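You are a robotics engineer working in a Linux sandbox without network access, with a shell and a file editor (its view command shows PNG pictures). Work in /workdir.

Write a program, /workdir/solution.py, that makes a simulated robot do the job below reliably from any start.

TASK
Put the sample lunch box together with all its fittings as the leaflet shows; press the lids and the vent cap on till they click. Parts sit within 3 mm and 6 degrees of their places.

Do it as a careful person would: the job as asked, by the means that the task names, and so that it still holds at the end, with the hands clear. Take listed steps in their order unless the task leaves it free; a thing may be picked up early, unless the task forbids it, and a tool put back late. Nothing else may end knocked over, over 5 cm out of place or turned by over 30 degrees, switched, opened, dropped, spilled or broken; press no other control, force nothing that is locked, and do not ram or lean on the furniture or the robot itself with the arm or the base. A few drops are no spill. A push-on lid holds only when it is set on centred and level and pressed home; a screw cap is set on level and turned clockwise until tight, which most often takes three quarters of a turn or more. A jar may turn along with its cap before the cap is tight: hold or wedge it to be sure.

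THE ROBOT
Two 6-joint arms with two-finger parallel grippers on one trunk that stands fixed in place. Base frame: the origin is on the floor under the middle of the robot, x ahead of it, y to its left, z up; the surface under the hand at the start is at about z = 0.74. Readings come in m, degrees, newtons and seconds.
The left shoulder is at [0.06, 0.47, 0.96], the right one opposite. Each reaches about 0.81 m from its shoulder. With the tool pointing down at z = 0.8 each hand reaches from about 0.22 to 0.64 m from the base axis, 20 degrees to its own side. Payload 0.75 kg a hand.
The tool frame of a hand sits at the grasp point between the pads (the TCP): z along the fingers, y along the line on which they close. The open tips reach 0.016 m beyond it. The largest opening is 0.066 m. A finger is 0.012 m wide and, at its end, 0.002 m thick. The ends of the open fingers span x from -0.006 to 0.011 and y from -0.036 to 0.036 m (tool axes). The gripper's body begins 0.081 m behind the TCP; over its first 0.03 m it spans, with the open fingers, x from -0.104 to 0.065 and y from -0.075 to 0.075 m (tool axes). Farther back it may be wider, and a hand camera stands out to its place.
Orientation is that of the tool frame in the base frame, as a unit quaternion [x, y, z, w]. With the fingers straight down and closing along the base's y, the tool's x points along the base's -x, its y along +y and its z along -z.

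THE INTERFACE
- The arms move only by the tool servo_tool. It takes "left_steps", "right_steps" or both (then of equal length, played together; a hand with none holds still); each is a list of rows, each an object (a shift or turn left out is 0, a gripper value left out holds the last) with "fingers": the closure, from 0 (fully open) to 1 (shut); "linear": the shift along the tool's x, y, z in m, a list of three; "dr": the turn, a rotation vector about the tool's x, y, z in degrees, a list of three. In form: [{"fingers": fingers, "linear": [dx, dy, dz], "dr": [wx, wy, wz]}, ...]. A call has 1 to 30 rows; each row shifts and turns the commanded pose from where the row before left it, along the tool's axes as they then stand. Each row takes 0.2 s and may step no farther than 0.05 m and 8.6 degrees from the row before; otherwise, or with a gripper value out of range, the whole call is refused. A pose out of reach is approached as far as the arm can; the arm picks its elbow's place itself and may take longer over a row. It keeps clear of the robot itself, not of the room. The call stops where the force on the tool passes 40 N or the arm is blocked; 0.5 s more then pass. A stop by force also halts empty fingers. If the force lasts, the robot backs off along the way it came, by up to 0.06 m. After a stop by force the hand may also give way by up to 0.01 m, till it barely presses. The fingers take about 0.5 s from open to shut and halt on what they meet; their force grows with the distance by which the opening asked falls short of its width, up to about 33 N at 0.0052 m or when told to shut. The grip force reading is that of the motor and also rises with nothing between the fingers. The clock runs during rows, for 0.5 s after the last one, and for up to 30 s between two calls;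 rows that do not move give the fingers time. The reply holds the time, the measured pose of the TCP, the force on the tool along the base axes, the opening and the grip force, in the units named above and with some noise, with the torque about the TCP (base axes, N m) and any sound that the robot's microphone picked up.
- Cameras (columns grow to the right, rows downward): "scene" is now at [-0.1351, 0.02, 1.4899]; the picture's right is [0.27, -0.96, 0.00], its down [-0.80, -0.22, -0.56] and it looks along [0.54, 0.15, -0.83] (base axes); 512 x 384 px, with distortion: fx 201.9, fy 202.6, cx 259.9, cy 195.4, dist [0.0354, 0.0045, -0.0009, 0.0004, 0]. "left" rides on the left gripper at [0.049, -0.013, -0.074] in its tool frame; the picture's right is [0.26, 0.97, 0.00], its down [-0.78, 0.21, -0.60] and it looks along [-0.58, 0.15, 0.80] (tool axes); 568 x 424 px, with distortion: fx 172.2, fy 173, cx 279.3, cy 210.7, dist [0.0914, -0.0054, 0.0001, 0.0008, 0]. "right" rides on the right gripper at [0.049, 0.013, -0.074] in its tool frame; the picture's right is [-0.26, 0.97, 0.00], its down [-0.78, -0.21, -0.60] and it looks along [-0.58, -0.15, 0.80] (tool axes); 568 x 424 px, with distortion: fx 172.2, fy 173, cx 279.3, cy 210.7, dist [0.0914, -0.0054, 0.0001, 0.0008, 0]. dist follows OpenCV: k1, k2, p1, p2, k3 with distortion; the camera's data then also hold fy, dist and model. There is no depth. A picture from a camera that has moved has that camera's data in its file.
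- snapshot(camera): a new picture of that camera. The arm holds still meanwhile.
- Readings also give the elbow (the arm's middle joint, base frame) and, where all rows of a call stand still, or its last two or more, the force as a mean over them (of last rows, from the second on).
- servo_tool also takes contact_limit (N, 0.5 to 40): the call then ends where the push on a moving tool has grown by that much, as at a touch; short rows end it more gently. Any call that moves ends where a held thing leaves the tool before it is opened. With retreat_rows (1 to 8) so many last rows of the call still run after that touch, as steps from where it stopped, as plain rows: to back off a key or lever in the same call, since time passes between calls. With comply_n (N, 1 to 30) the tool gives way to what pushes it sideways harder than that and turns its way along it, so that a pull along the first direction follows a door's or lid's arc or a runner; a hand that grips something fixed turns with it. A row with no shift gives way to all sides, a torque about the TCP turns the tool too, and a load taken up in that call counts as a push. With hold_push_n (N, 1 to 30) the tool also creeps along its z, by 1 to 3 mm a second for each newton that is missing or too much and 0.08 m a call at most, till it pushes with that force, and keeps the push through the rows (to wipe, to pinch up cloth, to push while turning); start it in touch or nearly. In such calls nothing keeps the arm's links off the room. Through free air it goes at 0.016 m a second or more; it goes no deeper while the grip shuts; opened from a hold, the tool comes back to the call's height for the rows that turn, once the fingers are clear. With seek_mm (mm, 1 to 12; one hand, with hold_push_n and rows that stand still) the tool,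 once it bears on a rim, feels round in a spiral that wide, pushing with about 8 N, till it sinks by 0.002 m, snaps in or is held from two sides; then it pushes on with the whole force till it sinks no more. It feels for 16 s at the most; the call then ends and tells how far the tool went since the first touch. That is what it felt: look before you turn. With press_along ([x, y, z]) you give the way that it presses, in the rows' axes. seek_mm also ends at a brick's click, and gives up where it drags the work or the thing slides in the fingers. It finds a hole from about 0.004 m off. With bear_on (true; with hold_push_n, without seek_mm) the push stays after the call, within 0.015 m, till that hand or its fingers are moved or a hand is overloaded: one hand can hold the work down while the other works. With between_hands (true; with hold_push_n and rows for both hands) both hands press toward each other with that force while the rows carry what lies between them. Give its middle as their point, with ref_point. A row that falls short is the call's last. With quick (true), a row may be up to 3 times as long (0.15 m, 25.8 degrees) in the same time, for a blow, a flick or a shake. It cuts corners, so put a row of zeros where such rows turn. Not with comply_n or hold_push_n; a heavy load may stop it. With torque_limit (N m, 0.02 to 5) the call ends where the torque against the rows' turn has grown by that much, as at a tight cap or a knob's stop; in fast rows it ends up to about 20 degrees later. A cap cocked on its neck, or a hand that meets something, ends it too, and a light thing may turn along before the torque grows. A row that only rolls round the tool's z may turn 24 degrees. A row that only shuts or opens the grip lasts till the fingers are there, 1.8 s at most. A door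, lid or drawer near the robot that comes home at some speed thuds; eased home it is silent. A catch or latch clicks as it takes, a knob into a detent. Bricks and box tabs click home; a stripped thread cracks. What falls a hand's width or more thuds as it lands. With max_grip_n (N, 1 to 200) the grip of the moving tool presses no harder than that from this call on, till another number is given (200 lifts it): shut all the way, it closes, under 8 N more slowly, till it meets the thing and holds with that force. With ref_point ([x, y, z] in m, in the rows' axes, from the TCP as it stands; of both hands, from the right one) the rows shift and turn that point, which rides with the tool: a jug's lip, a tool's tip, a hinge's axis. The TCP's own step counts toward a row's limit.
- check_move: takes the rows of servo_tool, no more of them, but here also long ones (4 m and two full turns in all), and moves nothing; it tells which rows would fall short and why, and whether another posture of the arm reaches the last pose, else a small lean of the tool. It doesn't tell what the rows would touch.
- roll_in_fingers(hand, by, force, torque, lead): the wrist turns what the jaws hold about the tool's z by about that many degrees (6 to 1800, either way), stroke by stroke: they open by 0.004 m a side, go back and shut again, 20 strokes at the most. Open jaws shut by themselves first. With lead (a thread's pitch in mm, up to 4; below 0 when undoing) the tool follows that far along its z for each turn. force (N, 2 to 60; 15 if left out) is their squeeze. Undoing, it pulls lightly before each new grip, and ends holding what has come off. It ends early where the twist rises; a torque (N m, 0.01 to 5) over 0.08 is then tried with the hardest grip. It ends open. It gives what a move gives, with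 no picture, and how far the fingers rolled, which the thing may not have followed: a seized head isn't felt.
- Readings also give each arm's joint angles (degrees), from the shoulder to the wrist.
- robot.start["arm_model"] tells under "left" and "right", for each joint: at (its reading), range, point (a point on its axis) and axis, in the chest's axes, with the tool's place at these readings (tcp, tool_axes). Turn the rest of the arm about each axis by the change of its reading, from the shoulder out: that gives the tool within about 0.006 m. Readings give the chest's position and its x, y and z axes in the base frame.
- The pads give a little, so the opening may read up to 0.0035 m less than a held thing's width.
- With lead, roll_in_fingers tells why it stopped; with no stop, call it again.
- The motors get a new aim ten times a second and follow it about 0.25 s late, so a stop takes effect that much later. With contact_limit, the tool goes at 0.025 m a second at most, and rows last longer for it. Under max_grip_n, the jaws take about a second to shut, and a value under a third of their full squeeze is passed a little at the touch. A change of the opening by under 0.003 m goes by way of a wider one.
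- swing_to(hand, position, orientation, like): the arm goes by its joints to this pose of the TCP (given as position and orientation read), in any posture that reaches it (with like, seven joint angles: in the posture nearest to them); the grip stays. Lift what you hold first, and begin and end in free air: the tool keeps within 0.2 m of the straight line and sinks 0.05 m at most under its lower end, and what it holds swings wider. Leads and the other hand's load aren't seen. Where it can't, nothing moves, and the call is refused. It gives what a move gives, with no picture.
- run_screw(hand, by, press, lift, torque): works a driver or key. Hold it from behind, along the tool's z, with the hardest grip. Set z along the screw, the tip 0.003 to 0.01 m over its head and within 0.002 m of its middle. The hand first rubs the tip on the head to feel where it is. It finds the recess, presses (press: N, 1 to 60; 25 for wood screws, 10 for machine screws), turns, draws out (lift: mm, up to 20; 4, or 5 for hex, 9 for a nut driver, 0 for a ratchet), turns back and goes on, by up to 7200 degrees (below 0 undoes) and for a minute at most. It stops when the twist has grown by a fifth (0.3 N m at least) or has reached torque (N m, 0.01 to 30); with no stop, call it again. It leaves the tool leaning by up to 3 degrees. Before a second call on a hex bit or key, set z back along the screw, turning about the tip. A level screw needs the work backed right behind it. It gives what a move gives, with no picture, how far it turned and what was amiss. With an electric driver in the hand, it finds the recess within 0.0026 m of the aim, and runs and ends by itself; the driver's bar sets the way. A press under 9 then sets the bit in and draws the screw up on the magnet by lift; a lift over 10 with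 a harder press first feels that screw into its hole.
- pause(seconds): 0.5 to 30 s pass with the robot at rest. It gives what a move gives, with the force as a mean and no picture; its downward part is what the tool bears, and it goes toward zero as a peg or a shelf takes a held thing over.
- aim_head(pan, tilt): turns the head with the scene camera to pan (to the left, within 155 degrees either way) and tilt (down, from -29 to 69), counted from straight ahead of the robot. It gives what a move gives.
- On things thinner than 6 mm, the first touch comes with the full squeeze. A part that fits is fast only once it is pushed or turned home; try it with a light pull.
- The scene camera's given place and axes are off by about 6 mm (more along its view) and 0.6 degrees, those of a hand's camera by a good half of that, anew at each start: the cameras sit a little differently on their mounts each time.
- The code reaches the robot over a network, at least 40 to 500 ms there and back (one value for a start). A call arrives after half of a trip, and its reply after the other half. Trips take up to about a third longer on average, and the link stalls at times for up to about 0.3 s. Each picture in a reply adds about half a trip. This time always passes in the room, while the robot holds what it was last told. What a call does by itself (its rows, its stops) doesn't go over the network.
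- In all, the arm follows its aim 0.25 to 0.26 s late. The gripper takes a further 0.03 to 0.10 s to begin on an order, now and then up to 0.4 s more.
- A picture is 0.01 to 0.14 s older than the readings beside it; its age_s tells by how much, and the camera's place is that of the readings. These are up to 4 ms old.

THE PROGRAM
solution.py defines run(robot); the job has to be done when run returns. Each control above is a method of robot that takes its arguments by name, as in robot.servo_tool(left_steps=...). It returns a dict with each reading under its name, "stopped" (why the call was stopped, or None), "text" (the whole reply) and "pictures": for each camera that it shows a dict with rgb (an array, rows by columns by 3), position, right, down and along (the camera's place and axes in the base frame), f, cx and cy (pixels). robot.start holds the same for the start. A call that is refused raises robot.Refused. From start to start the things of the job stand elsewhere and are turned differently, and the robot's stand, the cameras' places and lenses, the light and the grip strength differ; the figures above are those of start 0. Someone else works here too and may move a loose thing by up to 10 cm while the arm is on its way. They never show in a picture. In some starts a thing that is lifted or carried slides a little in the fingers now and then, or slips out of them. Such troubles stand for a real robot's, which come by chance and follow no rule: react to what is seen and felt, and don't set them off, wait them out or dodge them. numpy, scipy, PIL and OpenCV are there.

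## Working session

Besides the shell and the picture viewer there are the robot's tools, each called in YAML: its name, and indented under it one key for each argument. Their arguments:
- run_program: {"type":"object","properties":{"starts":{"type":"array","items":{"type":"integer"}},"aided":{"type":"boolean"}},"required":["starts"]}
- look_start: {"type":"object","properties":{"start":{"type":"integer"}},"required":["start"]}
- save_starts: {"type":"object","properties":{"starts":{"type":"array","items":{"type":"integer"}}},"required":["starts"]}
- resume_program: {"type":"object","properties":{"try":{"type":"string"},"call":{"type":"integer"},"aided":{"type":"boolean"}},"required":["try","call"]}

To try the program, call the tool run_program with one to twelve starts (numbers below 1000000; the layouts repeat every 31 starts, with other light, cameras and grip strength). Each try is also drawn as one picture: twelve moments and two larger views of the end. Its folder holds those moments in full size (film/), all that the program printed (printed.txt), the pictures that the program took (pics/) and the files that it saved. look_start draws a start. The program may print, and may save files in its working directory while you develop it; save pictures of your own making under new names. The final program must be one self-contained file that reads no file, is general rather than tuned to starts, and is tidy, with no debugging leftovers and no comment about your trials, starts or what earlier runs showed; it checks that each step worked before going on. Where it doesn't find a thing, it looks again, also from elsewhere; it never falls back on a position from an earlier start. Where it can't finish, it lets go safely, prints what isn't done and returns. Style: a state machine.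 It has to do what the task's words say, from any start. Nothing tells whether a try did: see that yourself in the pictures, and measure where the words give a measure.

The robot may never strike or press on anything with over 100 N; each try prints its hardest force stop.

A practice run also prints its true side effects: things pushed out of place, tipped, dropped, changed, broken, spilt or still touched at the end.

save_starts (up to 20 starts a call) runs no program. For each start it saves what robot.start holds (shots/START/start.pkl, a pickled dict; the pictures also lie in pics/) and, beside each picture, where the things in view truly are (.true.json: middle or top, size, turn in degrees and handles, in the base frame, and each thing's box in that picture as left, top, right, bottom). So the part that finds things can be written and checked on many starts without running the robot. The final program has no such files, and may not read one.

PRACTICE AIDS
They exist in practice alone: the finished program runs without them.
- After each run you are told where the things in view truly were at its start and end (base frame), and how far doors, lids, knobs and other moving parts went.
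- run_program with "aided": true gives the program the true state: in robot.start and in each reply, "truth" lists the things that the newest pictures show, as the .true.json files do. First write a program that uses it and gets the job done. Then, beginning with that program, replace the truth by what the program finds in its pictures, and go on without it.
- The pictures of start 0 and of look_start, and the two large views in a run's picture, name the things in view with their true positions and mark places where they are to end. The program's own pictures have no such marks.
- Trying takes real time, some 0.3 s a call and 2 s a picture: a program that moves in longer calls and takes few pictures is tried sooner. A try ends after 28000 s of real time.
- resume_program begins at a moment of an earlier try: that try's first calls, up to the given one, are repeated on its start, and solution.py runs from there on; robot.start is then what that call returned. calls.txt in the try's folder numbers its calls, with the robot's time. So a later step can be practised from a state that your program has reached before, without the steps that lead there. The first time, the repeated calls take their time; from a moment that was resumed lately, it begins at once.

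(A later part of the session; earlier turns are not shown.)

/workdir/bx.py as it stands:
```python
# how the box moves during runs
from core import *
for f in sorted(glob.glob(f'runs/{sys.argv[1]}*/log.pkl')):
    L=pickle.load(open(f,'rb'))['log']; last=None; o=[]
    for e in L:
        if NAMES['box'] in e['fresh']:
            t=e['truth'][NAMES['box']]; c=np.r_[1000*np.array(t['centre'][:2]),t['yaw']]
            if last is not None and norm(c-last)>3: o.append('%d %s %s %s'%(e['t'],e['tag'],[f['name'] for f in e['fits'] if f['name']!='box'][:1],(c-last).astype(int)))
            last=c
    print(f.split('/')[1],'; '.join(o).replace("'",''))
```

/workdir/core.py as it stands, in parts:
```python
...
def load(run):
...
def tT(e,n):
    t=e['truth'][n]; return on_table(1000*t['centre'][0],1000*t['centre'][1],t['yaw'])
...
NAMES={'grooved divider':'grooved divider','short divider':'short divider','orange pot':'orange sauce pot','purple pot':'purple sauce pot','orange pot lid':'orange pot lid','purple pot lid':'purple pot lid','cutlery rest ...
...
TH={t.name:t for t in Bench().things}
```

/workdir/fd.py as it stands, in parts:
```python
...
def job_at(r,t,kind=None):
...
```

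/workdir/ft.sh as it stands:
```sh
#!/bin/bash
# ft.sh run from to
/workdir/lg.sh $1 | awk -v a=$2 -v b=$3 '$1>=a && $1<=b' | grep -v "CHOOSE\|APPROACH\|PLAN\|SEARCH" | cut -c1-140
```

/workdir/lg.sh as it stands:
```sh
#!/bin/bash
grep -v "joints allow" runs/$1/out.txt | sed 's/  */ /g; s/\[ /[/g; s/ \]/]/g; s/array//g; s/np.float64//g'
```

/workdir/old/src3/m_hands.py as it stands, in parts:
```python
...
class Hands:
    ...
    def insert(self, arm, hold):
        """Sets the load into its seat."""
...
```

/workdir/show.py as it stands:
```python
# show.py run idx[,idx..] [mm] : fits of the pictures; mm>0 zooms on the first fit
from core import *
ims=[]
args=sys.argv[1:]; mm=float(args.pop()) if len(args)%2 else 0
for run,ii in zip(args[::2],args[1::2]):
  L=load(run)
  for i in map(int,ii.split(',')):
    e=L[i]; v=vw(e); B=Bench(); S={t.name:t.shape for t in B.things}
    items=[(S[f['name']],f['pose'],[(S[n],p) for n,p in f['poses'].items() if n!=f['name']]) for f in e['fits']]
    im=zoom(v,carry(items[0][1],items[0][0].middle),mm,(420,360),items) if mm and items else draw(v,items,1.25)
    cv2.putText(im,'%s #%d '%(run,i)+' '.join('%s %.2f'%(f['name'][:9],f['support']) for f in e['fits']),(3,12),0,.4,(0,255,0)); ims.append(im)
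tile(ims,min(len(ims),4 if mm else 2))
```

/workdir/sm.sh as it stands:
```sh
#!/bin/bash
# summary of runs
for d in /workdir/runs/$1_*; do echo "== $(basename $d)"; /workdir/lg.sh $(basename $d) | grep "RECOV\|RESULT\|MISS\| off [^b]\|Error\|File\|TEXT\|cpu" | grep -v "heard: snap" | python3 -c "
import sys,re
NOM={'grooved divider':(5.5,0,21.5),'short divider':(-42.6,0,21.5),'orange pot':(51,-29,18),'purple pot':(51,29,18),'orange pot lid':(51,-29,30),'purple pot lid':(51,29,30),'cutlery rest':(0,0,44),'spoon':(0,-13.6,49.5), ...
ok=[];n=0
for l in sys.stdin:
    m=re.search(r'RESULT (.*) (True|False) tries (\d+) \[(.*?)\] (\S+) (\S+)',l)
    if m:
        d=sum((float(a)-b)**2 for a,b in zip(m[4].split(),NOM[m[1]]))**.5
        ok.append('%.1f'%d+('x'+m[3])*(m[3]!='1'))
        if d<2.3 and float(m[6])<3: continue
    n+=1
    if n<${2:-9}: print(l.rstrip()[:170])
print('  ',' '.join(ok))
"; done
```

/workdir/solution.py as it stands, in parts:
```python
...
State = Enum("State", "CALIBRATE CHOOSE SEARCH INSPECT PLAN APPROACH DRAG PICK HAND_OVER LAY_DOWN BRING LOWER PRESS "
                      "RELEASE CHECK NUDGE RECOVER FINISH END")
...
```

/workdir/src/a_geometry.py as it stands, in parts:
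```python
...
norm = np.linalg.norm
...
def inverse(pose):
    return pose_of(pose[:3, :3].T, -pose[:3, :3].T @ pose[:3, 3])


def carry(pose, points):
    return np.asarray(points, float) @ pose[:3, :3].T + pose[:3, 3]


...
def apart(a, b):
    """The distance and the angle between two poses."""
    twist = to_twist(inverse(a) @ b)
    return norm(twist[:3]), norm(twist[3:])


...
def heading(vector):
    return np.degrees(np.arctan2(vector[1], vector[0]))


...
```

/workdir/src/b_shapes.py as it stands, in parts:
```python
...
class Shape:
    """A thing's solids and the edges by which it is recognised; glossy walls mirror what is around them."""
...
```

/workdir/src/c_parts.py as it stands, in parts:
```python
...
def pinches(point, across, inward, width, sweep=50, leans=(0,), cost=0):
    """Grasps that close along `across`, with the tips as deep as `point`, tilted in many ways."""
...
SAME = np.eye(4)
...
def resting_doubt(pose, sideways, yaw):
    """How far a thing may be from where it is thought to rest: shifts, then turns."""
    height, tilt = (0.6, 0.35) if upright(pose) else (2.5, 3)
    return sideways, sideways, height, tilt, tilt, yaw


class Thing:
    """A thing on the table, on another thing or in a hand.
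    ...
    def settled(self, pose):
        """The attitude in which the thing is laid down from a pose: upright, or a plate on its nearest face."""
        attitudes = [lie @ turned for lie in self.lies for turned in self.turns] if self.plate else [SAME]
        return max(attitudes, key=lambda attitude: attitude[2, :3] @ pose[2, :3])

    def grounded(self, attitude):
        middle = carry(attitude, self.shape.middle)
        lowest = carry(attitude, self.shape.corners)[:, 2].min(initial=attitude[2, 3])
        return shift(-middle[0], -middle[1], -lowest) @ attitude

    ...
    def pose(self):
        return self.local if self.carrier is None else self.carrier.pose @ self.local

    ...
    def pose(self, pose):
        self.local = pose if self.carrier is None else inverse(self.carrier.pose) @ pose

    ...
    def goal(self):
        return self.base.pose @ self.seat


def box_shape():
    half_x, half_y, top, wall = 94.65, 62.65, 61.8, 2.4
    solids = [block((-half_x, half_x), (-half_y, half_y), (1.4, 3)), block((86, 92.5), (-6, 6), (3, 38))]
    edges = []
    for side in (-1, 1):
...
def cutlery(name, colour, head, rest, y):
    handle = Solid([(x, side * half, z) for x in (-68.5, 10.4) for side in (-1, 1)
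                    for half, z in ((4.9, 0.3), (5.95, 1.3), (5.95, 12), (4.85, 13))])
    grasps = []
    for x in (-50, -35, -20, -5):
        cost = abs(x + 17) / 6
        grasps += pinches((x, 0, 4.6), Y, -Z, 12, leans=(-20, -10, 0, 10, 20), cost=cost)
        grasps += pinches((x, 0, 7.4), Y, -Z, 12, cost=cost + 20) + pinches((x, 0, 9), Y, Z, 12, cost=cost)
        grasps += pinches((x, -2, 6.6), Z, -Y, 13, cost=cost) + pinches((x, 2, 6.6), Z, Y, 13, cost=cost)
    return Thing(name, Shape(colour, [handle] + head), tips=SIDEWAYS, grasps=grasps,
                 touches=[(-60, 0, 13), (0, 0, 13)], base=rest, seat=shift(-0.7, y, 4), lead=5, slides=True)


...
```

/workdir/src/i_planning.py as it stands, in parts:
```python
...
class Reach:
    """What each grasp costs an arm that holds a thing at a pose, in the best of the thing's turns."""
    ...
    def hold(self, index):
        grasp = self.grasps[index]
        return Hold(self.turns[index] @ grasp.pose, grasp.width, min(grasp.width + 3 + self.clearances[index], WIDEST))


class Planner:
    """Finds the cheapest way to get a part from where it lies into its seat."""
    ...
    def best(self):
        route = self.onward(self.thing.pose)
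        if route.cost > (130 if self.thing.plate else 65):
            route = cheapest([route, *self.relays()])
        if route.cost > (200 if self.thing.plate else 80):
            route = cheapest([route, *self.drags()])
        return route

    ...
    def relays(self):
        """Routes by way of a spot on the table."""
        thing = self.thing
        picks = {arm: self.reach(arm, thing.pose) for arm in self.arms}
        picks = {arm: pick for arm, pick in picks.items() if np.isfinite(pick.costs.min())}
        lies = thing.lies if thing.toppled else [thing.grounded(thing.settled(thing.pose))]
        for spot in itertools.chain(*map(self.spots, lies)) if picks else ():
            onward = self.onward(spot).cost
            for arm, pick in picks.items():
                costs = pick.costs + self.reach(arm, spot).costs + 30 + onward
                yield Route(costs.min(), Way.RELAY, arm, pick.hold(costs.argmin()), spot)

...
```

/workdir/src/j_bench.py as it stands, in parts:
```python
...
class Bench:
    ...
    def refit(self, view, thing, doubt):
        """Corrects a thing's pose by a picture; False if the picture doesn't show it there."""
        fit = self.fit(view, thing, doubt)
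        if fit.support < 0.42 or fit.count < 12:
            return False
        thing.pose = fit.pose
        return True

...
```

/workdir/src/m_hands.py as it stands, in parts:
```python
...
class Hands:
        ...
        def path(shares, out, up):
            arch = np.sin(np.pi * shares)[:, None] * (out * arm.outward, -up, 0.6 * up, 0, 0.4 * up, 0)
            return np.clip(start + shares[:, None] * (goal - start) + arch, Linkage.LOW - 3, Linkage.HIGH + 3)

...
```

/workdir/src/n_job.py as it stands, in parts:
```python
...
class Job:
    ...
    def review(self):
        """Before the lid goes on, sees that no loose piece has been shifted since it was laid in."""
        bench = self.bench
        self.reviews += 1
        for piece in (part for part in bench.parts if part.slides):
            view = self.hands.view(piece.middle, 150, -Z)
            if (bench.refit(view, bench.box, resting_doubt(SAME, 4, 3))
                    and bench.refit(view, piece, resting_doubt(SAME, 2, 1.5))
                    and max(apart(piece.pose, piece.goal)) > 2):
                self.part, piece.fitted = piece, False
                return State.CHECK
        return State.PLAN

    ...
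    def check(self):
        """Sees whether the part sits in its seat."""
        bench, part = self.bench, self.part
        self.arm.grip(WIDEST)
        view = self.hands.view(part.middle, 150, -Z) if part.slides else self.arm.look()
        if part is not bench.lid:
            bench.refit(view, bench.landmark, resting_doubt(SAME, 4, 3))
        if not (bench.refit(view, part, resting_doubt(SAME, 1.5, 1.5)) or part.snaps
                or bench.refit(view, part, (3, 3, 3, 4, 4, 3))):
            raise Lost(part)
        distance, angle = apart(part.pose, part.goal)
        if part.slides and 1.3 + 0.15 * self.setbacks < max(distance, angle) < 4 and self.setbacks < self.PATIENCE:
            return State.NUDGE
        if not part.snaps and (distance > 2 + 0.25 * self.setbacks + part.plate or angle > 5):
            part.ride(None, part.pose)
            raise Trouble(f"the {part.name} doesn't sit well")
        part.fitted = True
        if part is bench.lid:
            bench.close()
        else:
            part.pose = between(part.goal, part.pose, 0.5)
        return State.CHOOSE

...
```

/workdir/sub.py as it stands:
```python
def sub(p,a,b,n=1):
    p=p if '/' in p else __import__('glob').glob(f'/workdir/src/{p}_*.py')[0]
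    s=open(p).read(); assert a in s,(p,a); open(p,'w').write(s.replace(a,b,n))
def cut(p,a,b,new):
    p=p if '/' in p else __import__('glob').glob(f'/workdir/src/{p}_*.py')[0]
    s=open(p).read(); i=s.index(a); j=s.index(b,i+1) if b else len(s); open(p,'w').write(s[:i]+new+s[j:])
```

```bash
cd /workdir && cat rs.py; python3 - <<'E'
import sys; sys.path.insert(0,'/workdir')
from sub import *
sub('n','and max(apart(piece.pose, piece.goal)) > 2):','and max(apart(piece.pose, piece.goal)) > 1.8):')
E
cat mk.sh
```

```text
# rs.py run time [extra files]: builds solution.py to resume at the last state entered before that time
import sys,pickle,base64,os
D=pickle.load(open(f'runs/{sys.argv[1]}/log.pkl','rb')); s=[s for s in D['snaps'] if s[1]<=float(sys.argv[2])+.5 and s[2]!='recover'][-1]
open('exp/resume.py','w').write('RESUME=%r\n'%base64.b64encode(pickle.dumps((D['start'],s))))
os.system('./mk.sh exp/common.py exp/log.py exp/resume.py '+' '.join(sys.argv[3:])); print('call',*s[:3])
#!/bin/bash
cd /workdir; cat src/[a-y]_*.py "$@" > solution.py; python3 -c "import solution"
```

```bash
cd /workdir && python3 rs.py 029_start112 981
```

```text
call 533 979.8 search
```

resume_program:
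  try: "029_start112"
  call: 533
  aided: true

```text
start 112: the program ran to its end; ended at 1561 s after 134 calls; force stops 0; side effects: none; picture: runs/030_start112/film.png
truly, at the start (base frame, m): sample lunch box middle [0.48, 0.16, 0.771], turned -90.0 degrees; grooved divider middle [0.393, 0.354, 0.762], turned 103.0 degrees; short divider middle [0.353, 0.344, 0.762], turned -77.0 degrees; orange sauce pot middle [0.456, 0.029, 0.754], turned 157.0 degrees; purple sauce pot middle [0.37, -0.042, 0.754], turned -15.0 degrees; cutlery rest middle [0.504, 0.38, 0.744], turned -109.0 degrees; thick spoon middle [0.334, 0.18, 0.746], turned -91.0 degrees; thick fork middle [0.387, 0.181, 0.746], turned -93.0 degrees; orange pot lid middle [0.62, -0.112, 0.746], turned -57.0 degrees; purple pot lid middle [0.544, -0.011, 0.746], turned -174.0 degrees; lunch box lid middle [0.62, 0.16, 0.757], turned -90.0 degrees; vent cap middle [0.32, 0.076, 0.748], turned -137.0 degrees; two numeral middle [0.385, -0.167, 0.78], turned -90.0 degrees; yuan sign middle [0.465, -0.167, 0.78], turned -90.0 degrees; seven numeral middle [0.385, -0.223, 0.78], turned -90.0 degrees; nine numeral middle [0.465, -0.223, 0.78], turned -90.0 degrees
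truly, at the end (base frame, m): sample lunch box middle [0.49, 0.15, 0.771], turned -89.0 degrees; grooved divider middle [0.491, 0.144, 0.761], turned 1.0 degrees; cutlery rest middle [0.49, 0.15, 0.783], turned 92.0 degrees; thick spoon middle [0.48, 0.149, 0.789], turned -89.0 degrees; thick fork middle [0.507, 0.152, 0.789], turned -81.0 degrees; orange pot lid middle [0.463, 0.099, 0.77], turned 75.0 degrees; purple pot lid middle [0.521, 0.1, 0.77], turned 52.0 degrees; lunch box lid middle [0.621, 0.16, 0.757], turned -89.0 degrees; vent cap middle [0.32, 0.076, 0.748], turned -137.0 degrees; numeral rail middle [0.35, -0.41, 0.758], turned -90.0 degrees; divider holder middle [0.371, 0.35, 0.748], turned -77.0 degrees; price stand base middle [0.475, -0.41, 0.751], turned -90.0 degrees; seven numeral middle [0.385, -0.223, 0.78], turned -90.0 degrees; yellow pane middle [0.532, 0.705, 0.811], turned -90.0 degrees; nine numeral middle [0.465, -0.223, 0.78], turned -90.0 degrees; two numeral middle [0.385, -0.167, 0.78], turned -90.0 degrees
Not fitted: fork, box lid, vent cap, as the fork is out of reach.
```

```bash
cd /workdir && ./ft.sh 030_start112 900 1400 | head -70
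```

```text
991 find#1 fork [135. 133. 129. 129.] err [5.2 2.3 0.3] up [0. -0.4 -0.9] tilt 180
991 INSPECT
1027 find#4 fork [128. 124. 115. 114.] err [4.2 1.9 -0.2] up [0. -0. -1.] tilt 180
1027 RECOVER !! the fork is out of reach
1059 find#6 fork [144. 134. 126. 123.] err [4.7 2.8 -0.5] up [-0. -0. -1.] tilt 180
1059 INSPECT
1096 find#9 fork [134. 129. 122. 115.] err [5. 2.6 0.6] up [-0. -0.1 -1.] tilt 180
1096 RECOVER !! the fork is out of reach
1134 find#11 fork [133. 114. 112. 105.] err [4.3 2.9 -0.1] up [0. -0. 1.] tilt 180
1134 INSPECT
1172 find#14 fork [133. 128. 116. 116.] err [4.8 2.5 0.3] up [0. -0. -1.] tilt 180
1172 RECOVER !! the fork is out of reach
1208 find#16 fork [138. 134. 134. 131.] err [4.8 2.9 -0.6] up [-0. -0.3 -1.] tilt 180
1208 INSPECT
1245 find#19 fork [129. 124. 117. 112.] err [4.5 1.8 -0.2] up [0. -0. -1.] tilt 180
1245 RECOVER !! the fork is out of reach
1276 find#21 fork [134. 133. 133. 115.] err [4.6 3.1 -0.2] up [0. -0. 1.] tilt 180
1276 INSPECT
1320 find#24 fork [130. 126. 117. 114.] err [4.8 1.8 0.2] up [0. -0. -1.] tilt 180
1320 RECOVER !! the fork is out of reach
1363 find#26 fork [135. 134. 134. 122.] err [4.5 2.6 -0.1] up [0. -0. 1.] tilt 180
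1363 INSPECT
1398 find#29 fork [128. 121. 114. 112.] err [4.6 1.8 -0.1] up [0. 0. -1.] tilt 180
1398 RECOVER !! the fork is out of reach
```

```bash
cd /workdir && cat > e.py <<'E'
from sub import *
cut('c','''        grasps += pinches((x, 0, 4.6), Y, -Z, 12, leans''','''    return Thing(name, Shape(colour''','''        grasps += pinches((x, 0, 4.6), Y, -Z, 12, leans=(-20, -10, 10, 20), cost=cost)
        for (across, axis, width), side in itertools.product(((Y, Z, 12), (Z, Y, 13)), (-1, 1)):
            for depth, penalty in ((2, 0), (-0.8, 20)):
                grasps += pinches((x, 0, 6.6) + depth * side * axis, across, side * axis, width, cost=cost + penalty)
''')
E
python3 e.py && cat > e.py <<'E'
from fd import *
r='030_start112'
j,t=job_at(r,1028,'plan'); g=j.part
t0=time.time(); R=Planner(j.arms,j.bench,g).best(); print(R.cost,R.way,R.arm.side,R.hold.opening,(g.pose@R.hold.pose)[:3,2:],time.time()-t0)
E
OMP_NUM_THREADS=1 python3 e.py; python3 rs.py 029_start112 981
```

```text
inf Way.DIRECT left 15 [[ -0.1 505.7]
 [ -0.8 211.4]
 [  0.6 775.2]] 7.708049535751343
call 533 979.8 search
```

```bash
cd /workdir && cat > e.py <<'E'
from fd import *
r='030_start112'
for T in (1028,1097,1173,1246):
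    j,t=job_at(r,T,'plan'); g=j.part
    P=Planner(j.arms,j.bench,g); B=inverse(j.bench.box.pose)
    print(carry(B,g.middle),g.pose[2,:3],[(t.name,carry(B,t.middle)) for t in j.bench.parts[6:8]], heading((B@g.pose)[:3,0]))
    for a in j.arms:
        print(a.side,[(s,Reach(a,P.room,g.pose,g.turns,g.grasps,s).costs.min().round(1)) for s in (0,1,2,3,4,6)])
E
OMP_NUM_THREADS=1 python3 e.py
```

```text
[-1.2 15.3 48.9] [ 0. -0. -1.] [('cutlery rest', array([-0. ,  0.4, 44. ])), ('spoon', array([ -0. , -12.6,  49.9]))] 8.248586935126317
left [(0, np.float64(25.2)), (1, np.float64(10.6)), (2, np.float64(10.2)), (3, np.float64(10.2)), (4, np.float64(0.2)), (6, np.float64(0.2))]
right [(0, np.float64(inf)), (1, np.float64(inf)), (2, np.float64(inf)), (3, np.float64(inf)), (4, np.float64(inf)), (6, np.float64(inf))]
[-2.  16.1 49.7] [-0.  -0.1 -1. ] [('cutlery rest', array([-0. ,  0.4, 44. ])), ('spoon', array([ -0. , -12.6,  49.9]))] 8.066746011093736
left [(0, np.float64(16.1)), (1, np.float64(10.2)), (2, np.float64(6.0)), (3, np.float64(0.2)), (4, np.float64(0.2)), (6, np.float64(0.2))]
right [(0, np.float64(inf)), (1, np.float64(inf)), (2, np.float64(inf)), (3, np.float64(inf)), (4, np.float64(inf)), (6, np.float64(inf))]
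[-1.9 15.8 49.4] [ 0. -0. -1.] [('cutlery rest', array([-0. ,  0.4, 44. ])), ('spoon', array([ -0. , -12.6,  49.9]))] 8.176184566178279
left [(0, np.float64(16.7)), (1, np.float64(10.2)), (2, np.float64(10.2)), (3, np.float64(6.0)), (4, np.float64(0.2)), (6, np.float64(0.2))]
right [(0, np.float64(inf)), (1, np.float64(inf)), (2, np.float64(inf)), (3, np.float64(inf)), (4, np.float64(inf)), (6, np.float64(inf))]
[-1.2 15.5 49. ] [ 0. -0. -1.] [('cutlery rest', array([-0. ,  0.4, 44. ])), ('spoon', array([ -0. , -12.6,  49.9]))] 7.970422671731009
left [(0, np.float64(35.3)), (1, np.float64(10.2)), (2, np.float64(10.2)), (3, np.float64(8.7)), (4, np.float64(0.2)), (6, np.float64(0.2))]
right [(0, np.float64(inf)), (1, np.float64(inf)), (2, np.float64(inf)), (3, np.float64(inf)), (4, np.float64(inf)), (6, np.float64(inf))]
```

```bash
cd /workdir && cat > e.py <<'E'
from sub import *
sub('i','lies = thing.lies if thing.toppled else [thing.grounded(thing.settled(thing.pose))]','lies = [*thing.lies, thing.grounded(thing.pose)] if thing.toppled else [thing.grounded(thing.settled(thing.pose))]')
sub('i','''        lies = [*thing.lies, thing.grounded(thing.pose)] if thing.toppled else [thing.grounded(thing.settled(thing.pose))]
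''','''        lies = map(thing.grounded, [*thing.lies, thing.pose] if thing.toppled else [thing.settled(thing.pose)])
''')
E
python3 e.py && cat > e.py <<'E'
from fd import *
r='030_start112'
j,t=job_at(r,1028,'plan'); g=j.part
t0=time.time(); R=Planner(j.arms,j.bench,g).best(); print(R.cost,R.way,R.arm.side,R.hold.opening,(g.pose@R.hold.pose)[:3,2:],R.spot,time.time()-t0)
for t in j.bench.parts: print(t.name,[float(abs(t.grounded(l)-l).max().round(1)) for l in t.lies])
E
OMP_NUM_THREADS=1 python3 e.py; python3 rs.py 029_start112 981
```

```text
167.19618694406452 Way.RELAY left 17 [[  0.  510.3]
 [ -0.2 158.8]
 [ -1.  806.7]] [[  0.2  -1.    0.  324.8]
 [ -1.   -0.2  -0.  -29.2]
 [  0.   -0.   -1.  753.2]
 [  0.    0.    0.    1. ]] 9.820003509521484
grooved divider [2.5, 0.0, 0.0]
short divider [0.0, 0.0]
orange pot [0.0, 0.0]
purple pot [0.0, 0.0]
orange pot lid [0.0]
purple pot lid [0.0]
cutlery rest [0.0]
spoon [0.7, 0.0, 0.0]
fork [0.8, 0.0, 0.0]
box lid [0.0]
vent cap [0.0, 0.0]
call 533 979.8 search
```

resume_program:
  try: "029_start112"
  call: 533
  aided: true

```text
start 112: the program ran to its end; ended at 1371 s after 199 calls; force stops 0; side effects: none; picture: runs/031_start112/film.png
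truly, at the start (base frame, m): sample lunch box middle [0.48, 0.16, 0.771], turned -90.0 degrees; grooved divider middle [0.393, 0.354, 0.762], turned 103.0 degrees; short divider middle [0.353, 0.344, 0.762], turned -77.0 degrees; orange sauce pot middle [0.456, 0.029, 0.754], turned 157.0 degrees; purple sauce pot middle [0.37, -0.042, 0.754], turned -15.0 degrees; cutlery rest middle [0.504, 0.38, 0.744], turned -109.0 degrees; thick spoon middle [0.334, 0.18, 0.746], turned -91.0 degrees; thick fork middle [0.387, 0.181, 0.746], turned -93.0 degrees; orange pot lid middle [0.62, -0.112, 0.746], turned -57.0 degrees; purple pot lid middle [0.544, -0.011, 0.746], turned -174.0 degrees; lunch box lid middle [0.62, 0.16, 0.757], turned -90.0 degrees; vent cap middle [0.32, 0.076, 0.748], turned -137.0 degrees; two numeral middle [0.385, -0.167, 0.78], turned -90.0 degrees; yuan sign middle [0.465, -0.167, 0.78], turned -90.0 degrees; seven numeral middle [0.385, -0.223, 0.78], turned -90.0 degrees; nine numeral middle [0.465, -0.223, 0.78], turned -90.0 degrees
truly, at the end (base frame, m): sample lunch box middle [0.488, 0.152, 0.771], turned -89.0 degrees; grooved divider middle [0.488, 0.146, 0.761], turned 1.0 degrees; cutlery rest middle [0.488, 0.152, 0.783], turned 91.0 degrees; thick spoon middle [0.474, 0.15, 0.789], turned -88.0 degrees; thick fork middle [0.503, 0.153, 0.789], turned -90.0 degrees; orange pot lid middle [0.46, 0.101, 0.77], turned 75.0 degrees; purple pot lid middle [0.518, 0.102, 0.77], turned 52.0 degrees; lunch box lid middle [0.488, 0.152, 0.813], turned -89.0 degrees; vent cap middle [0.488, 0.152, 0.83], turned 134.0 degrees; numeral rail middle [0.35, -0.41, 0.758], turned -90.0 degrees; divider holder middle [0.371, 0.35, 0.748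], turned -77.0 degrees; price stand base middle [0.475, -0.41, 0.751], turned -90.0 degrees; seven numeral middle [0.385, -0.223, 0.78], turned -90.0 degrees; yellow pane middle [0.532, 0.705, 0.811], turned -90.0 degrees; nine numeral middle [0.465, -0.223, 0.78], turned -90.0 degrees; two numeral middle [0.385, -0.167, 0.78], turned -90.0 degrees
The lunch box is put together.
```

```bash
cd /workdir && ./ft.sh 031_start112 900 1400 | grep -v "line dz\|grip \|loose" | head -70; python3 rs.py 029_start97 307
```

```text
991 find#1 fork [134. 122. 117. 110.] err [4.7 3.4 -0.1] up [0. -0. 1.] tilt 180
991 INSPECT
1027 find#4 fork [130. 125. 113. 111.] err [4.3 2.2 0.2] up [-0. -0. -1.] tilt 180
1027 route RELAY left 160.58 open 16 at [-5. 0. 2.5] tilt 24.95 [340.2 -14.2]
1060 fit#5 fork 0.66 151 d [-0.2 -0.6 0.3 -0. -0.1 0.3] err [4.1 1.7 -0.4] tilt 180
1060 PICK
1062 fit#6 fork 0.84 177 d [0. -0.1 0.2 -0.1 -0.1 -0.1] err [4.1 1.6 -0.5] tilt 180
1071 fit#7 fork tight 0.79 124 d [-0.3 0.7 -0.2 0. 0.1 -0.4] err [4.5 0.6 -1.3] tilt 180
1071 LAY_DOWN
1075 fit#8 fork tight 0.82 123 d [0.2 0.8 0.3 0.4 -0.1 -0.3] err [5.6 -0.4 -0.7] tilt 179
1083 route HAND_OVER right 100.81 open 22 at [-5. 0. 3.7] tilt 5.11
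1118 fit#9 fork 0.68 144 d [-0.2 2.6 0.5 0.1 0.1 0.5] err [3.8 3.6 0.9] tilt 180
1118 PICK
1120 fit#10 fork 0.81 146 d [-0.2 -0.2 0.1 0. -0. -0.] err [3.7 3.4 0.4] tilt 180
1128 fit#11 fork tight 0.81 95 d [0. -0.3 0.2 0.2 -0.1 -0.1] err [4.1 3.7 -0.6] tilt 180
1128 HAND_OVER
1137 fit#12 fork tight 0.71 88 d [-0.3 0. -0.4 -0.3 -0.6 -0.] err [5.2 1.5 -0.5] tilt 89
1146 fit#13 fork 0.83 85 d [1.2 -0.1 -1.5 -1.1 -1.2 0.1] err [6.4 1.3 -1.] tilt 90
1148 fit#14 fork 0.83 86 d [0. -0.7 0.2 0. -0.1 -0.] err [6.5 0.6 -0.8] tilt 90
1166 fit#15 fork tight 0.81 41 d [-0.5 0.8 -1.8 -0.2 -0.4 0.] err [7.2 0.4 -2.2] tilt 90
1166 BRING
1173 fit#16 fork tight 0.63 51 d [-0.3 -0.1 -0.4 0.5 0.1 -0.2] err [3.7 2.4 1.3] tilt 4
1173 fit#16 box 0.80 236 d [-1.3 -0.1 -0.1 -0. -0. 0.7] err [4.7 2.4 0.4] tilt 0
1176 LOWER
1177 fit#17 fork tight 0.56 44 d [-0.4 -1.7 -0.8 2.2 0.2 -0.4] err [3.6 1.3 1.1] tilt 3
1177 fit#17 box 0.64 254 d [-0.2 0.3 -0.1 -0. -0.1 -0.2] err [4.5 2.7 0.3] tilt 0
1182 RELEASE
1187 CHECK
1193 fit#18 box 0.76 305 d [0.4 -0. -0.1 0. 0.2 0.1] err [4.9 2.7 0.2] tilt 0
1193 fit#18 fork 0.56 150 d [1.2 0.5 0.3 0.1 0. 1.1] err [5.1 2.4 -1.5] tilt 14
1193 RESULT fork True tries 1 [-0.7 15. 51.] 0.00 14 [42. 60.]
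1193 REVIEW
1196 fit#19 box 0.83 303 d [0. -0.1 0. -0.1 -0. 0.3] err [4.9 2.6 0.2] tilt 0
1196 fit#19 spoon 0.64 152 d [2.7 -0.3 0.2 0. 0. -1.1] err [5. 3. 0.8] tilt 0
1196 CHECK
1200 fit#20 box 0.84 302 d [-0.4 -0.1 -0.3 0.1 0.1 -0.1] err [4.5 2.5 -0.] tilt 0
1200 fit#20 spoon 0.71 162 d [-0.2 -0.5 0.6 0.1 -0.1 0.4] err [4.4 2.4 1.2] tilt 0
1200 RESULT spoon False tries 1 [0.8 -10. 49.] 0.00 0 [43. 56.]
1200 NUDGE
1200 route DIRECT left 25.50 open 19 at [-20. 0. 11.9] tilt 0.24
1208 fit#21 spoon 0.79 148 d [-0.2 0.4 0.1 -0. 0. -0.1] err [4.2 2.8 1.3] tilt 0
1216 RELEASE
1220 CHECK
1227 fit#22 box 0.86 298 d [-0.3 -0.2 0.2 0.1 0.1 0.] err [4.2 2.3 0.2] tilt 0
1227 fit#22 spoon 0.64 160 d [1.7 -0.2 0.6 0. 0. -0.3] err [4.8 2.7 0.7] tilt 0
1227 RESULT spoon False tries 1 [0.8 -12. 49.] 1.00 0 [43. 56.]
1227 NUDGE
1227 route DIRECT left 23.28 open 22 at [-20. 0. 13.5] tilt 24.91
1243 fit#23 spoon 0.82 174 d [-0.5 -0.4 0.8 -0. -0. 0.6] err [4.3 2.4 1.5] tilt 0
1255 RELEASE
1259 CHECK
1273 fit#24 box 0.85 304 d [0.2 0.1 -0. 0.1 0.1 -0.] err [4.5 2.4 0.1] tilt 0
1273 fit#24 spoon 0.55 161 d [-0.1 -0.8 0.7 0. -0.1 0.5] err [5.2 3.2 0.9] tilt 0
1273 RESULT spoon True tries 1 [1.8 -14. 49.] 1.00 0 [43. 56.]
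1273 REVIEW
1276 fit#25 box 0.82 306 d [0.2 0. -0. 0.1 0. 0.1] err [4.7 2.4 0.1] tilt 0
1276 fit#25 spoon 0.53 156 d [0.1 0.1 0.4 0. -0.1 0.3] err [5.5 3.7 0.9] tilt 0
1280 fit#26 box 0.89 248 d [0.5 0.6 0.7 0.1 0.1 -0.1] err [5.2 3. 0.8] tilt 0
1280 fit#26 fork 0.62 143 d [0.7 -0.1 0.2 -0. 0. 0.3] err [5.5 2.4 -0.9] tilt 14
1280 route DIRECT left 3.84 open 51 at [0. 0. 19.1] tilt 24.82
1287 fit#27 box 0.72 231 d [-0.6 0.6 -1.1 0.2 0. -0.1] err [4.6 3.6 -0.3] tilt 0
1291 fit#28 box lid 0.83 229 d [2. 2.5 -0.2 0.2 0.1 0.9] err [4.6 4.4 0.7] tilt 0
1291 PICK
1293 fit#29 box lid 0.71 208 d [-0.4 0.3 0.2 0.2 0.1 0.] err [4.2 4.7 1.1] tilt 0
1301 fit#30 box lid tight 0.63 147 d [1.1 -0.3 -0.5 -0.1 -0.7 -0.] err [4.9 3.4 -1.1] tilt 0
1301 BRING
1305 fit#31 box lid tight 0.70 150 d [1.2 -0.3 -0.5 -0.1 -0.8 -0.2] err [5.9 2. -0.4] tilt 1
1308 LOWER
1309 fit#32 box lid tight 0.54 148 d [1.6 -0.3 -0.1 -0.2 -1.7 -0.4] err [6. 2.5 0.5] tilt 1
1313 LOWER
call 140 306.9 plan
```

```bash
cd /workdir && grep "RESULT \(spoon\|fork\)" runs/0[23]*/out.txt | sed 's/  */ /g' | awk '{for(i=1;i<=NF;i++) if ($i ~ /^\[4[0-9]\.$/ && $(i-1)+0>=2) print}' | cut -c1-150; grep -c "RESULT \(spoon\|fork\)" runs/0[23]*/out.txt | awk -F: '{s+=$2} END {print s}'; cat > e.py <<'E'
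from core import *
L=load('031_start112')
for i,e in enumerate(L):
    if i>=16:
        T=inverse(tT(e,NAMES['box'])); t=e['truth'][NAMES['fork']]
        print(i,int(e['t']),e['tag'],carry(T,1000*np.array(t['centre'])),t['tilt'],t['yaw']-e['truth'][NAMES['box']]['yaw'],t['foot_top_z'])
E
python3 e.py; python3 show.py 031_start112 16,17,18,26 190
```

```text
runs/023_start12/out.txt:645 RESULT spoon True tries 1 [ 0.9 -13. 51. ] 2.00 14 [42. 61.]
runs/024_start26/out.txt:1271 RESULT spoon True tries 1 [ 0.2 -14. 52. ] 0.00 2 [43. 61.]
runs/024_start26/out.txt:1403 RESULT fork True tries 1 [-0.2 13. 52. ] 0.00 2 [44. 61.]
runs/024_start27/out.txt:1548 RESULT fork False tries 1 [ 0.1 8. 54. ] 2.00 19 [44. 65.]
runs/024_start27/out.txt:1578 RESULT fork False tries 1 [ 2.5 12.9 53. ] -1.00 6 [44. 62.]
runs/024_start27/out.txt:1606 RESULT fork False tries 1 [ 0. 7. 54.] 2.00 19 [44. 65.]
runs/024_start27/out.txt:1782 RESULT fork True tries 1 [-4.8 13.1 56. ] 1.00 11 [46. 67.]
runs/029_start112/out.txt:1047 RESULT fork False tries 1 [ 2.3 15. 49. ] 1.00 180 [43. 56.]
runs/029_start112/out.txt:1072 RESULT fork True tries 1 [-0.7 15. 49. ] 0.00 180 [43. 56.]
runs/031_start112/out.txt:1193 RESULT fork True tries 1 [-0.7 15. 51. ] 0.00 14 [42. 60.]
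205
16 1173 bring [ -4.7  18.1 114. ] 4 0.0 [0.843, 0.865]
17 1177 lower [ 0.2 14.  60. ] 3 0.0 [0.79, 0.81]
18 1192 check [-0.7 15.  51. ] 14 0.0 [0.782, 0.8]
19 1196 review [-0.7 15.  51. ] 14 0.0 [0.782, 0.8]
20 1200 check [-0.7 15.  51. ] 14 0.0 [0.782, 0.8]
21 1208 plan [-0.7 15.  51. ] 14 0.0 [0.782, 0.8]
22 1227 check [-0.7 16.  51. ] 14 0.0 [0.782, 0.8]
23 1243 plan [-0.7 16.  51. ] 14 0.0 [0.782, 0.8]
24 1272 check [-0.7 15.  51. ] 14 0.0 [0.782, 0.8]
25 1276 review [-0.7 15.  51. ] 14 0.0 [0.782, 0.8]
26 1280 review [-0.7 15.  51. ] 14 0.0 [0.782, 0.8]
27 1286 approach [-0.7 15.  51. ] 14 0.0 [0.782, 0.8]
28 1290 approach [-0.7 15.  51. ] 14 0.0 [0.782, 0.8]
29 1292 pick [-0.7 15.  51. ] 14 0.0 [0.782, 0.8]
30 1300 pick [-0.7 15.  49. ] 0 -1.0 [0.783, 0.796]
31 1305 bring [-0.7 15.  49. ] 0 -1.0 [0.783, 0.796]
32 1309 lower [-0.7 15.  49. ] 0 -1.0 [0.783, 0.796]
33 1314 lower [-1.7 16.  49. ] 0 -1.0 [0.783, 0.796]
34 1332 check [-0.7 15.  49. ] 0 -1.0 [0.783, 0.796]
35 1336 approach [-0.7 15.  49. ] 0 -1.0 [0.783, 0.796]
36 1338 pick [-0.7 15.  49. ] 0 -1.0 [0.783, 0.796]
37 1346 pick [-0.7 15.  49. ] 0 -1.0 [0.783, 0.796]
38 1351 bring [-0.7 15.  49. ] 0 -1.0 [0.783, 0.796]
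39 1356 lower [-0.7 15.  49. ] 0 -1.0 [0.783, 0.796]
40 1365 check [-0.7 15.  49. ] 0 -1.0 [0.783, 0.796]
```

View /workdir/v/a.png

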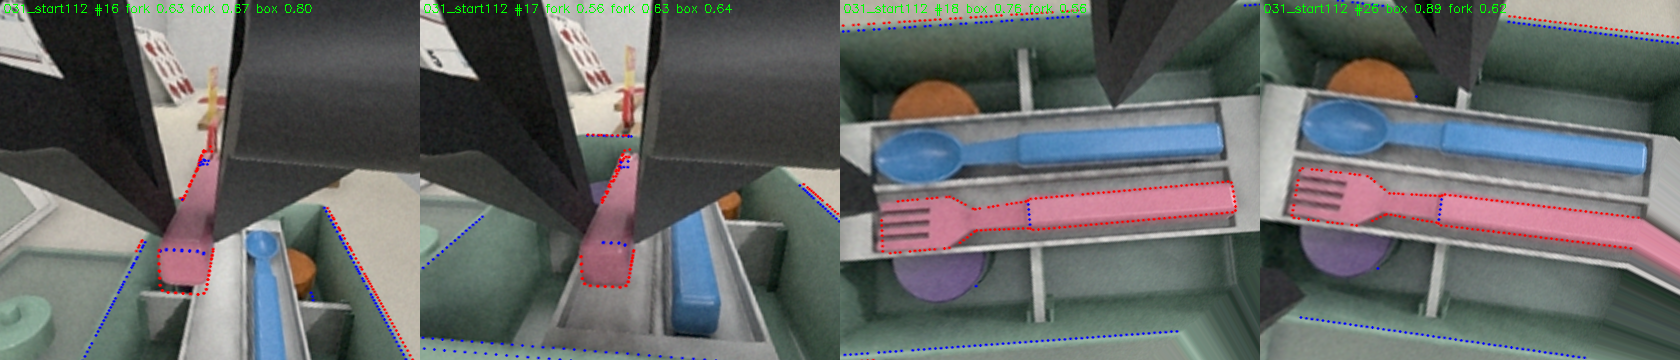

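```bash
cd /workdir && cat > e.py <<'E'
from core import *
for f in sorted(glob.glob('runs/029*/log.pkl')+glob.glob('runs/031*/log.pkl')):
    o=[]
    for i,e in enumerate(pickle.load(open(f,'rb'))['log']):
        F=e['fits']
        if e['tag'] in('check','review') and len(F)>1 and F[1]['name'] in('spoon','fork'):
            n=F[1]['name']; t=TH[n]; goal=F[1]['poses']['cutlery rest']@t.seat; p=F[-1]['pose']; d=inverse(goal)@p
            o.append('%s d%.1f c%.1f h%.1f x%.1f%s'%(n[0],max(apart(p,goal)),norm(carry(p-goal,t.shape.corners)[:,:2],axis=1).max(),carry(d,(55,0,0))[1],d[0,3],'!'*(e['truth'][NAMES[n]]['tilt']>2)))
    print(f[5:17],' | '.join(o))
E
python3 e.py
```

```text
029_start102 s d1.5 c1.4 h1.1 x0.8 | s d1.6 c1.8 h-0.5 x1.3 | f d2.1 c2.4 h2.1 x0.9 | f d1.0 c1.4 h-1.3 x-0.0
029_start107 s d0.9 c1.0 h-0.5 x0.6 | f d1.0 c1.6 h-0.2 x0.9
029_start111 s d0.6 c0.9 h0.3 x-0.6 | f d1.6 c2.2 h-1.8 x-0.9 | f d1.0 c1.9 h1.7 x-0.3
029_start112 s d1.7 c2.1 h1.3 x-0.1 | s d1.3 c1.8 h0.7 x-0.0 | f d3.1 c3.7 h1.9 x2.9! | f d1.3 c1.8 h1.6 x-0.1!
029_start113 s d1.1 c1.4 h0.5 x-0.6 | f d0.5 c0.8 h0.6 x-0.3
029_start115 s d1.1 c1.4 h-0.4 x-1.0 | f d0.9 c1.2 h-0.3 x-0.6
029_start117 s d0.6 c1.2 h1.1 x-0.0 | f d1.4 c2.0 h-0.8 x0.0 | f d0.9 c1.0 h-0.9 x-0.0
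029_start119 s d1.0 c1.1 h-0.1 x0.7 | f d0.5 c0.8 h0.6 x-0.1
029_start120 s d1.0 c1.1 h-1.0 x0.1 | f d0.5 c0.7 h0.5 x-0.0
029_start121 s d0.5 c0.7 h-0.5 x0.4 | f d1.0 c1.2 h-0.4 x1.0
029_start122 s d3.7 c4.0 h2.5 x3.0 | s d0.7 c1.0 h0.9 x-0.3 | f d2.3 c3.2 h2.3 x-1.8 | f d1.2 c1.9 h-1.4 x-0.6
029_start97/ 
031_start112 f d1.3 c2.5 h2.2 x-0.5! | s d3.3 c4.9 h2.0 x0.3 | s d3.4 c4.3 h2.2 x0.8 | s d1.8 c2.1 h1.4 x0.2 | s d1.0 c1.2 h0.4 x0.7 | s d0.8 c0.8 h0.6 x0.3 | f d1.3 c2.3 h2.0 x-0.1!
```

```bash
cd /workdir && cat > e.py <<'E'
from sub import *
sub('c','''        return self.base.pose @ self.seat
''','''        return self.base.pose @ self.seat

    @property
    def astray(self):
        """How far sideways its worst corner is from where it belongs."""
        return norm(carry(self.pose - self.goal, self.shape.corners)[:, :2], axis=1).max()
''')
sub('n','''                    and bench.refit(view, piece, resting_doubt(SAME, 2, 1.5))
                    and max(apart(piece.pose, piece.goal)) > 1.8):''','''                    and bench.refit(view, piece, resting_doubt(SAME, 2, 1.5)) and piece.astray > 2.1):''')
sub('n','''        distance, angle = apart(part.pose, part.goal)
        if part.slides and 1.3 + 0.15 * self.setbacks < max(distance, angle) < 4 and self.setbacks < self.PATIENCE:
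            return State.NUDGE
''','''        if part.slides and 1.7 + 0.1 * self.setbacks < part.astray < 7 and self.setbacks < self.PATIENCE:
            return State.NUDGE
        distance, angle = apart(part.pose, part.goal)
''')
E
python3 e.py; python3 rs.py 029_start97 307
```

```text
call 140 306.9 plan
```

resume_program:
  try: "029_start97"
  call: 140
  aided: true

```text
start 97: the program ran to its end; ended at 1242 s after 473 calls; force stops 0; side effects: none; picture: runs/032_start97/film.png
truly, at the start (base frame, m): sample lunch box middle [0.521, 0.064, 0.771], turned -95.0 degrees; grooved divider middle [0.368, 0.283, 0.748], turned -89.0 degrees; short divider middle [0.434, 0.252, 0.762], turned -61.0 degrees; orange sauce pot middle [0.418, -0.079, 0.754], turned -70.0 degrees; purple sauce pot middle [0.348, -0.076, 0.754], turned -2.0 degrees; cutlery rest middle [0.637, 0.321, 0.744], turned -64.0 degrees; thick spoon middle [0.363, 0.071, 0.746], turned -81.0 degrees; thick fork middle [0.417, 0.038, 0.746], turned -93.0 degrees; orange pot lid middle [0.598, -0.124, 0.746], turned -133.0 degrees; purple pot lid middle [0.419, -0.193, 0.746], turned 80.0 degrees; lunch box lid middle [0.67, 0.06, 0.757], turned -90.0 degrees; vent cap middle [0.485, -0.086, 0.748], turned 18.0 degrees; two numeral middle [0.435, -0.267, 0.78], turned -90.0 degrees; divider holder middle [0.453, 0.263, 0.748], turned -61.0 degrees; seven numeral middle [0.435, -0.323, 0.78], turned -90.0 degrees; yuan sign middle [0.515, -0.267, 0.78], turned -90.0 degrees
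truly, at the end (base frame, m): sample lunch box middle [0.497, 0.037, 0.771], turned -92.0 degrees; cutlery rest middle [0.498, 0.037, 0.783], turned -92.0 degrees; thick spoon middle [0.483, 0.038, 0.789], turned -92.0 degrees; thick fork middle [0.51, 0.036, 0.789], turned -92.0 degrees; purple pot lid middle [0.525, -0.015, 0.77], turned 117.0 degrees; lunch box lid middle [0.497, 0.037, 0.813], turned -92.0 degrees; vent cap middle [0.497, 0.037, 0.83], turned -22.0 degrees; numeral rail middle [0.4, -0.51, 0.758], turned -90.0 degrees; seven numeral middle [0.435, -0.323, 0.78], turned -90.0 degrees; two numeral middle [0.435, -0.267, 0.78], turned -90.0 degrees; price stand base middle [0.525, -0.51, 0.751], turned -90.0 degrees; nine numeral middle [0.515, -0.323, 0.78], turned -90.0 degrees; lantern roof middle [0.455, 0.66, 0.775], turned -90.0 degrees; yellow pane middle [0.582, 0.605, 0.811], turned -90.0 degrees; divider holder middle [0.452, 0.264, 0.748], turned -61.0 degrees; yuan sign middle [0.515, -0.267, 0.78], turned -90.0 degrees
The lunch box is put together.
```

```bash
cd /workdir && ./ft.sh 032_start97 300 480 | grep -v "grip \|loose" | head -30; ./sm.sh 032; python3 bx.py 032; python3 - <<'E'
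import pickle,glob,numpy as np
for f in sorted(glob.glob('/workdir/runs/02[679]*/log.pkl')):
    L=pickle.load(open(f,'rb'))['log']; c=[np.array(e['truth']['sample lunch box']['centre'][:2])*1000 for e in L if 'sample lunch box' in e['truth']]
    d=np.diff(c,axis=0); big=np.linalg.norm(d,axis=1)>15
    print(f[14:27],d[big].round(),d[~big].sum(0).round(),end=' | ')
E
```

```text
307 route DRAG left 899.46 open 0 at [-45. -5.5 14.7] tilt 0.00 [392.9 179.5]
319 fit#0 grooved divider 0.90 96 d [0.8 -0.2 -1.1 -1. -1.6 0.1] err [-4.1 0.4 -0.5] tilt 59
319 DRAG
321 line dz -34 miss [-0.1 0.4 0.2] w 0.0
322 line dz -12 miss [-2.2 1.8 -3.2] w 0.0
328 line dz 0 miss [-4.4 4.7 -6.9] w 0.0
330 line dz 45 miss [-0.1 0.2 -1.2] w 0.0
340 find#2 grooved divider [190. 190. 162. 159.] err [-3.9 0.2 0.8] up [-0. -1. 0.] tilt 90
340 INSPECT
375 find#4 grooved divider [148. 144. 132. 129.] err [-4.2 -0. 0.1] up [-0. -1. -0.] tilt 90
375 route RELAY left 106.13 open 45 at [40. -1.9 17.5] tilt 35.72 [372.5 -180.]
397 fit#5 grooved divider 0.98 143 d [-0.3 -0.7 0.7 -0.1 -1.6 -0.1] err [-4.6 -0.7 0.8] tilt 90
397 PICK
400 line dz -51 miss [-0.4 0.1 -1.] w 66.0
400 fit#6 grooved divider 0.98 139 d [0.2 0.1 -0.2 -0.2 0.3 -0.] err [-4.3 -0.6 0.6] tilt 90
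402 line dz -15 miss [-0.1 1. -0.1] w 45.0
406 line dz 70 miss [-1.5 0.8 -2.2] w 33.6
406 fit#7 grooved divider tight 0.96 92 d [-0.1 0.5 -0. -0.3 0. 0.2] err [-3.9 0.3 0.5] tilt 91
406 LAY_DOWN
416 fit#8 grooved divider tight 0.94 93 d [-0. -0.4 -0.1 0.7 -0. 0.1] err [-0.5 -0. 0.5] tilt 89
420 line dz -71 miss [1.5 -0.4 2.6] w 33.6
424 line dz 70 miss [0.3 1.7 -1.4] w 44.7
424 INSPECT
444 find#10 grooved divider [155. 151. 128. 124.] err [-1.6 0.9 0.9] up [0. -1. -0.] tilt 90
444 route HAND_OVER right 66.73 open 45 at [40. 0. 17.5] tilt 2.26
463 fit#11 grooved divider 0.99 110 d [-0.3 1.8 -0.3 0.1 -0.8 0.1] err [-2. 2.7 0.6] tilt 90
463 PICK
465 line dz -50 miss [-0.5 -1.3 0.1] w 66.0
465 fit#12 grooved divider 0.99 100 d [0.4 0.2 -0.1 -0.1 -0.9 -0.] err [-1.6 2.9 0.5] tilt 90
468 line dz -18 miss [-0.5 -0.2 -0.3] w 45.0
== 032_start97
1242 cpu 233.36
   0.9 1.3x3 1.0 0.4 0.6 0.9x2 1.4 0.7 0.8 0.4 1.0
032_start97 632 check [orange pot] [-2 -3  0]
026_start20/l [] [3. 4.] | 026_start25/l [] [-15.  11.] | 026_start30/l [] [-3. -2.] | 026_start62/l [] [-1.  0.] | 026_start63/l [] [ 3. -2.] | 026_start64/l [] [-2.  0.] | 026_start65/l [] [-2.  5.] | 026_start66/l [] [-18.   4.] | 026_start67/l [] [ -7. -11.] | 026_start68/l [] [ 4. -2.] | 026_start69/l [] [4. 7.] | 026_start70/l [[21. 22.]] [-2. -4.] | 027_start66/l [] [-2.  1.] | 027_start71/l [] [ 4. -9.] | 027_start72/l [] [ 1. -3.] | 027_start73/l [] [13. -9.] | 027_start74/l [] [ 3. -1.] | 027_start75/l [] [ 1. -6.] | 027_start76/l [] [ 4. -1.] | 027_start77/l [] [ 3. -2.] | 027_start78/l [] [ 11. -12.] | 027_start79/l [] [-5.  1.] | 027_start83/l [] [ 6. -4.] | 027_start85/l [] [ 3. -3.] | 029_start102/ [] [ 3. -4.] | 029_start107/ [] [-1.  4.] | 029_start111/ [] [3. 1.] | 029_start112/ [] [ 12. -11.] | 029_start113/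 [] [ 2. -6.] | 029_start115/ [[ 2. 57.]] [-5.  2.] | 029_start117/ [] [ 0. -5.] | 029_start119/ [] [-3. -5.] | 029_start120/ [] [-5. -7.] | 029_start121/ [] [8. 3.] | 029_start122/ [] [ 3. -1.] | 029_start97/l [[-20. -23.]] [0. 0.] | 
```

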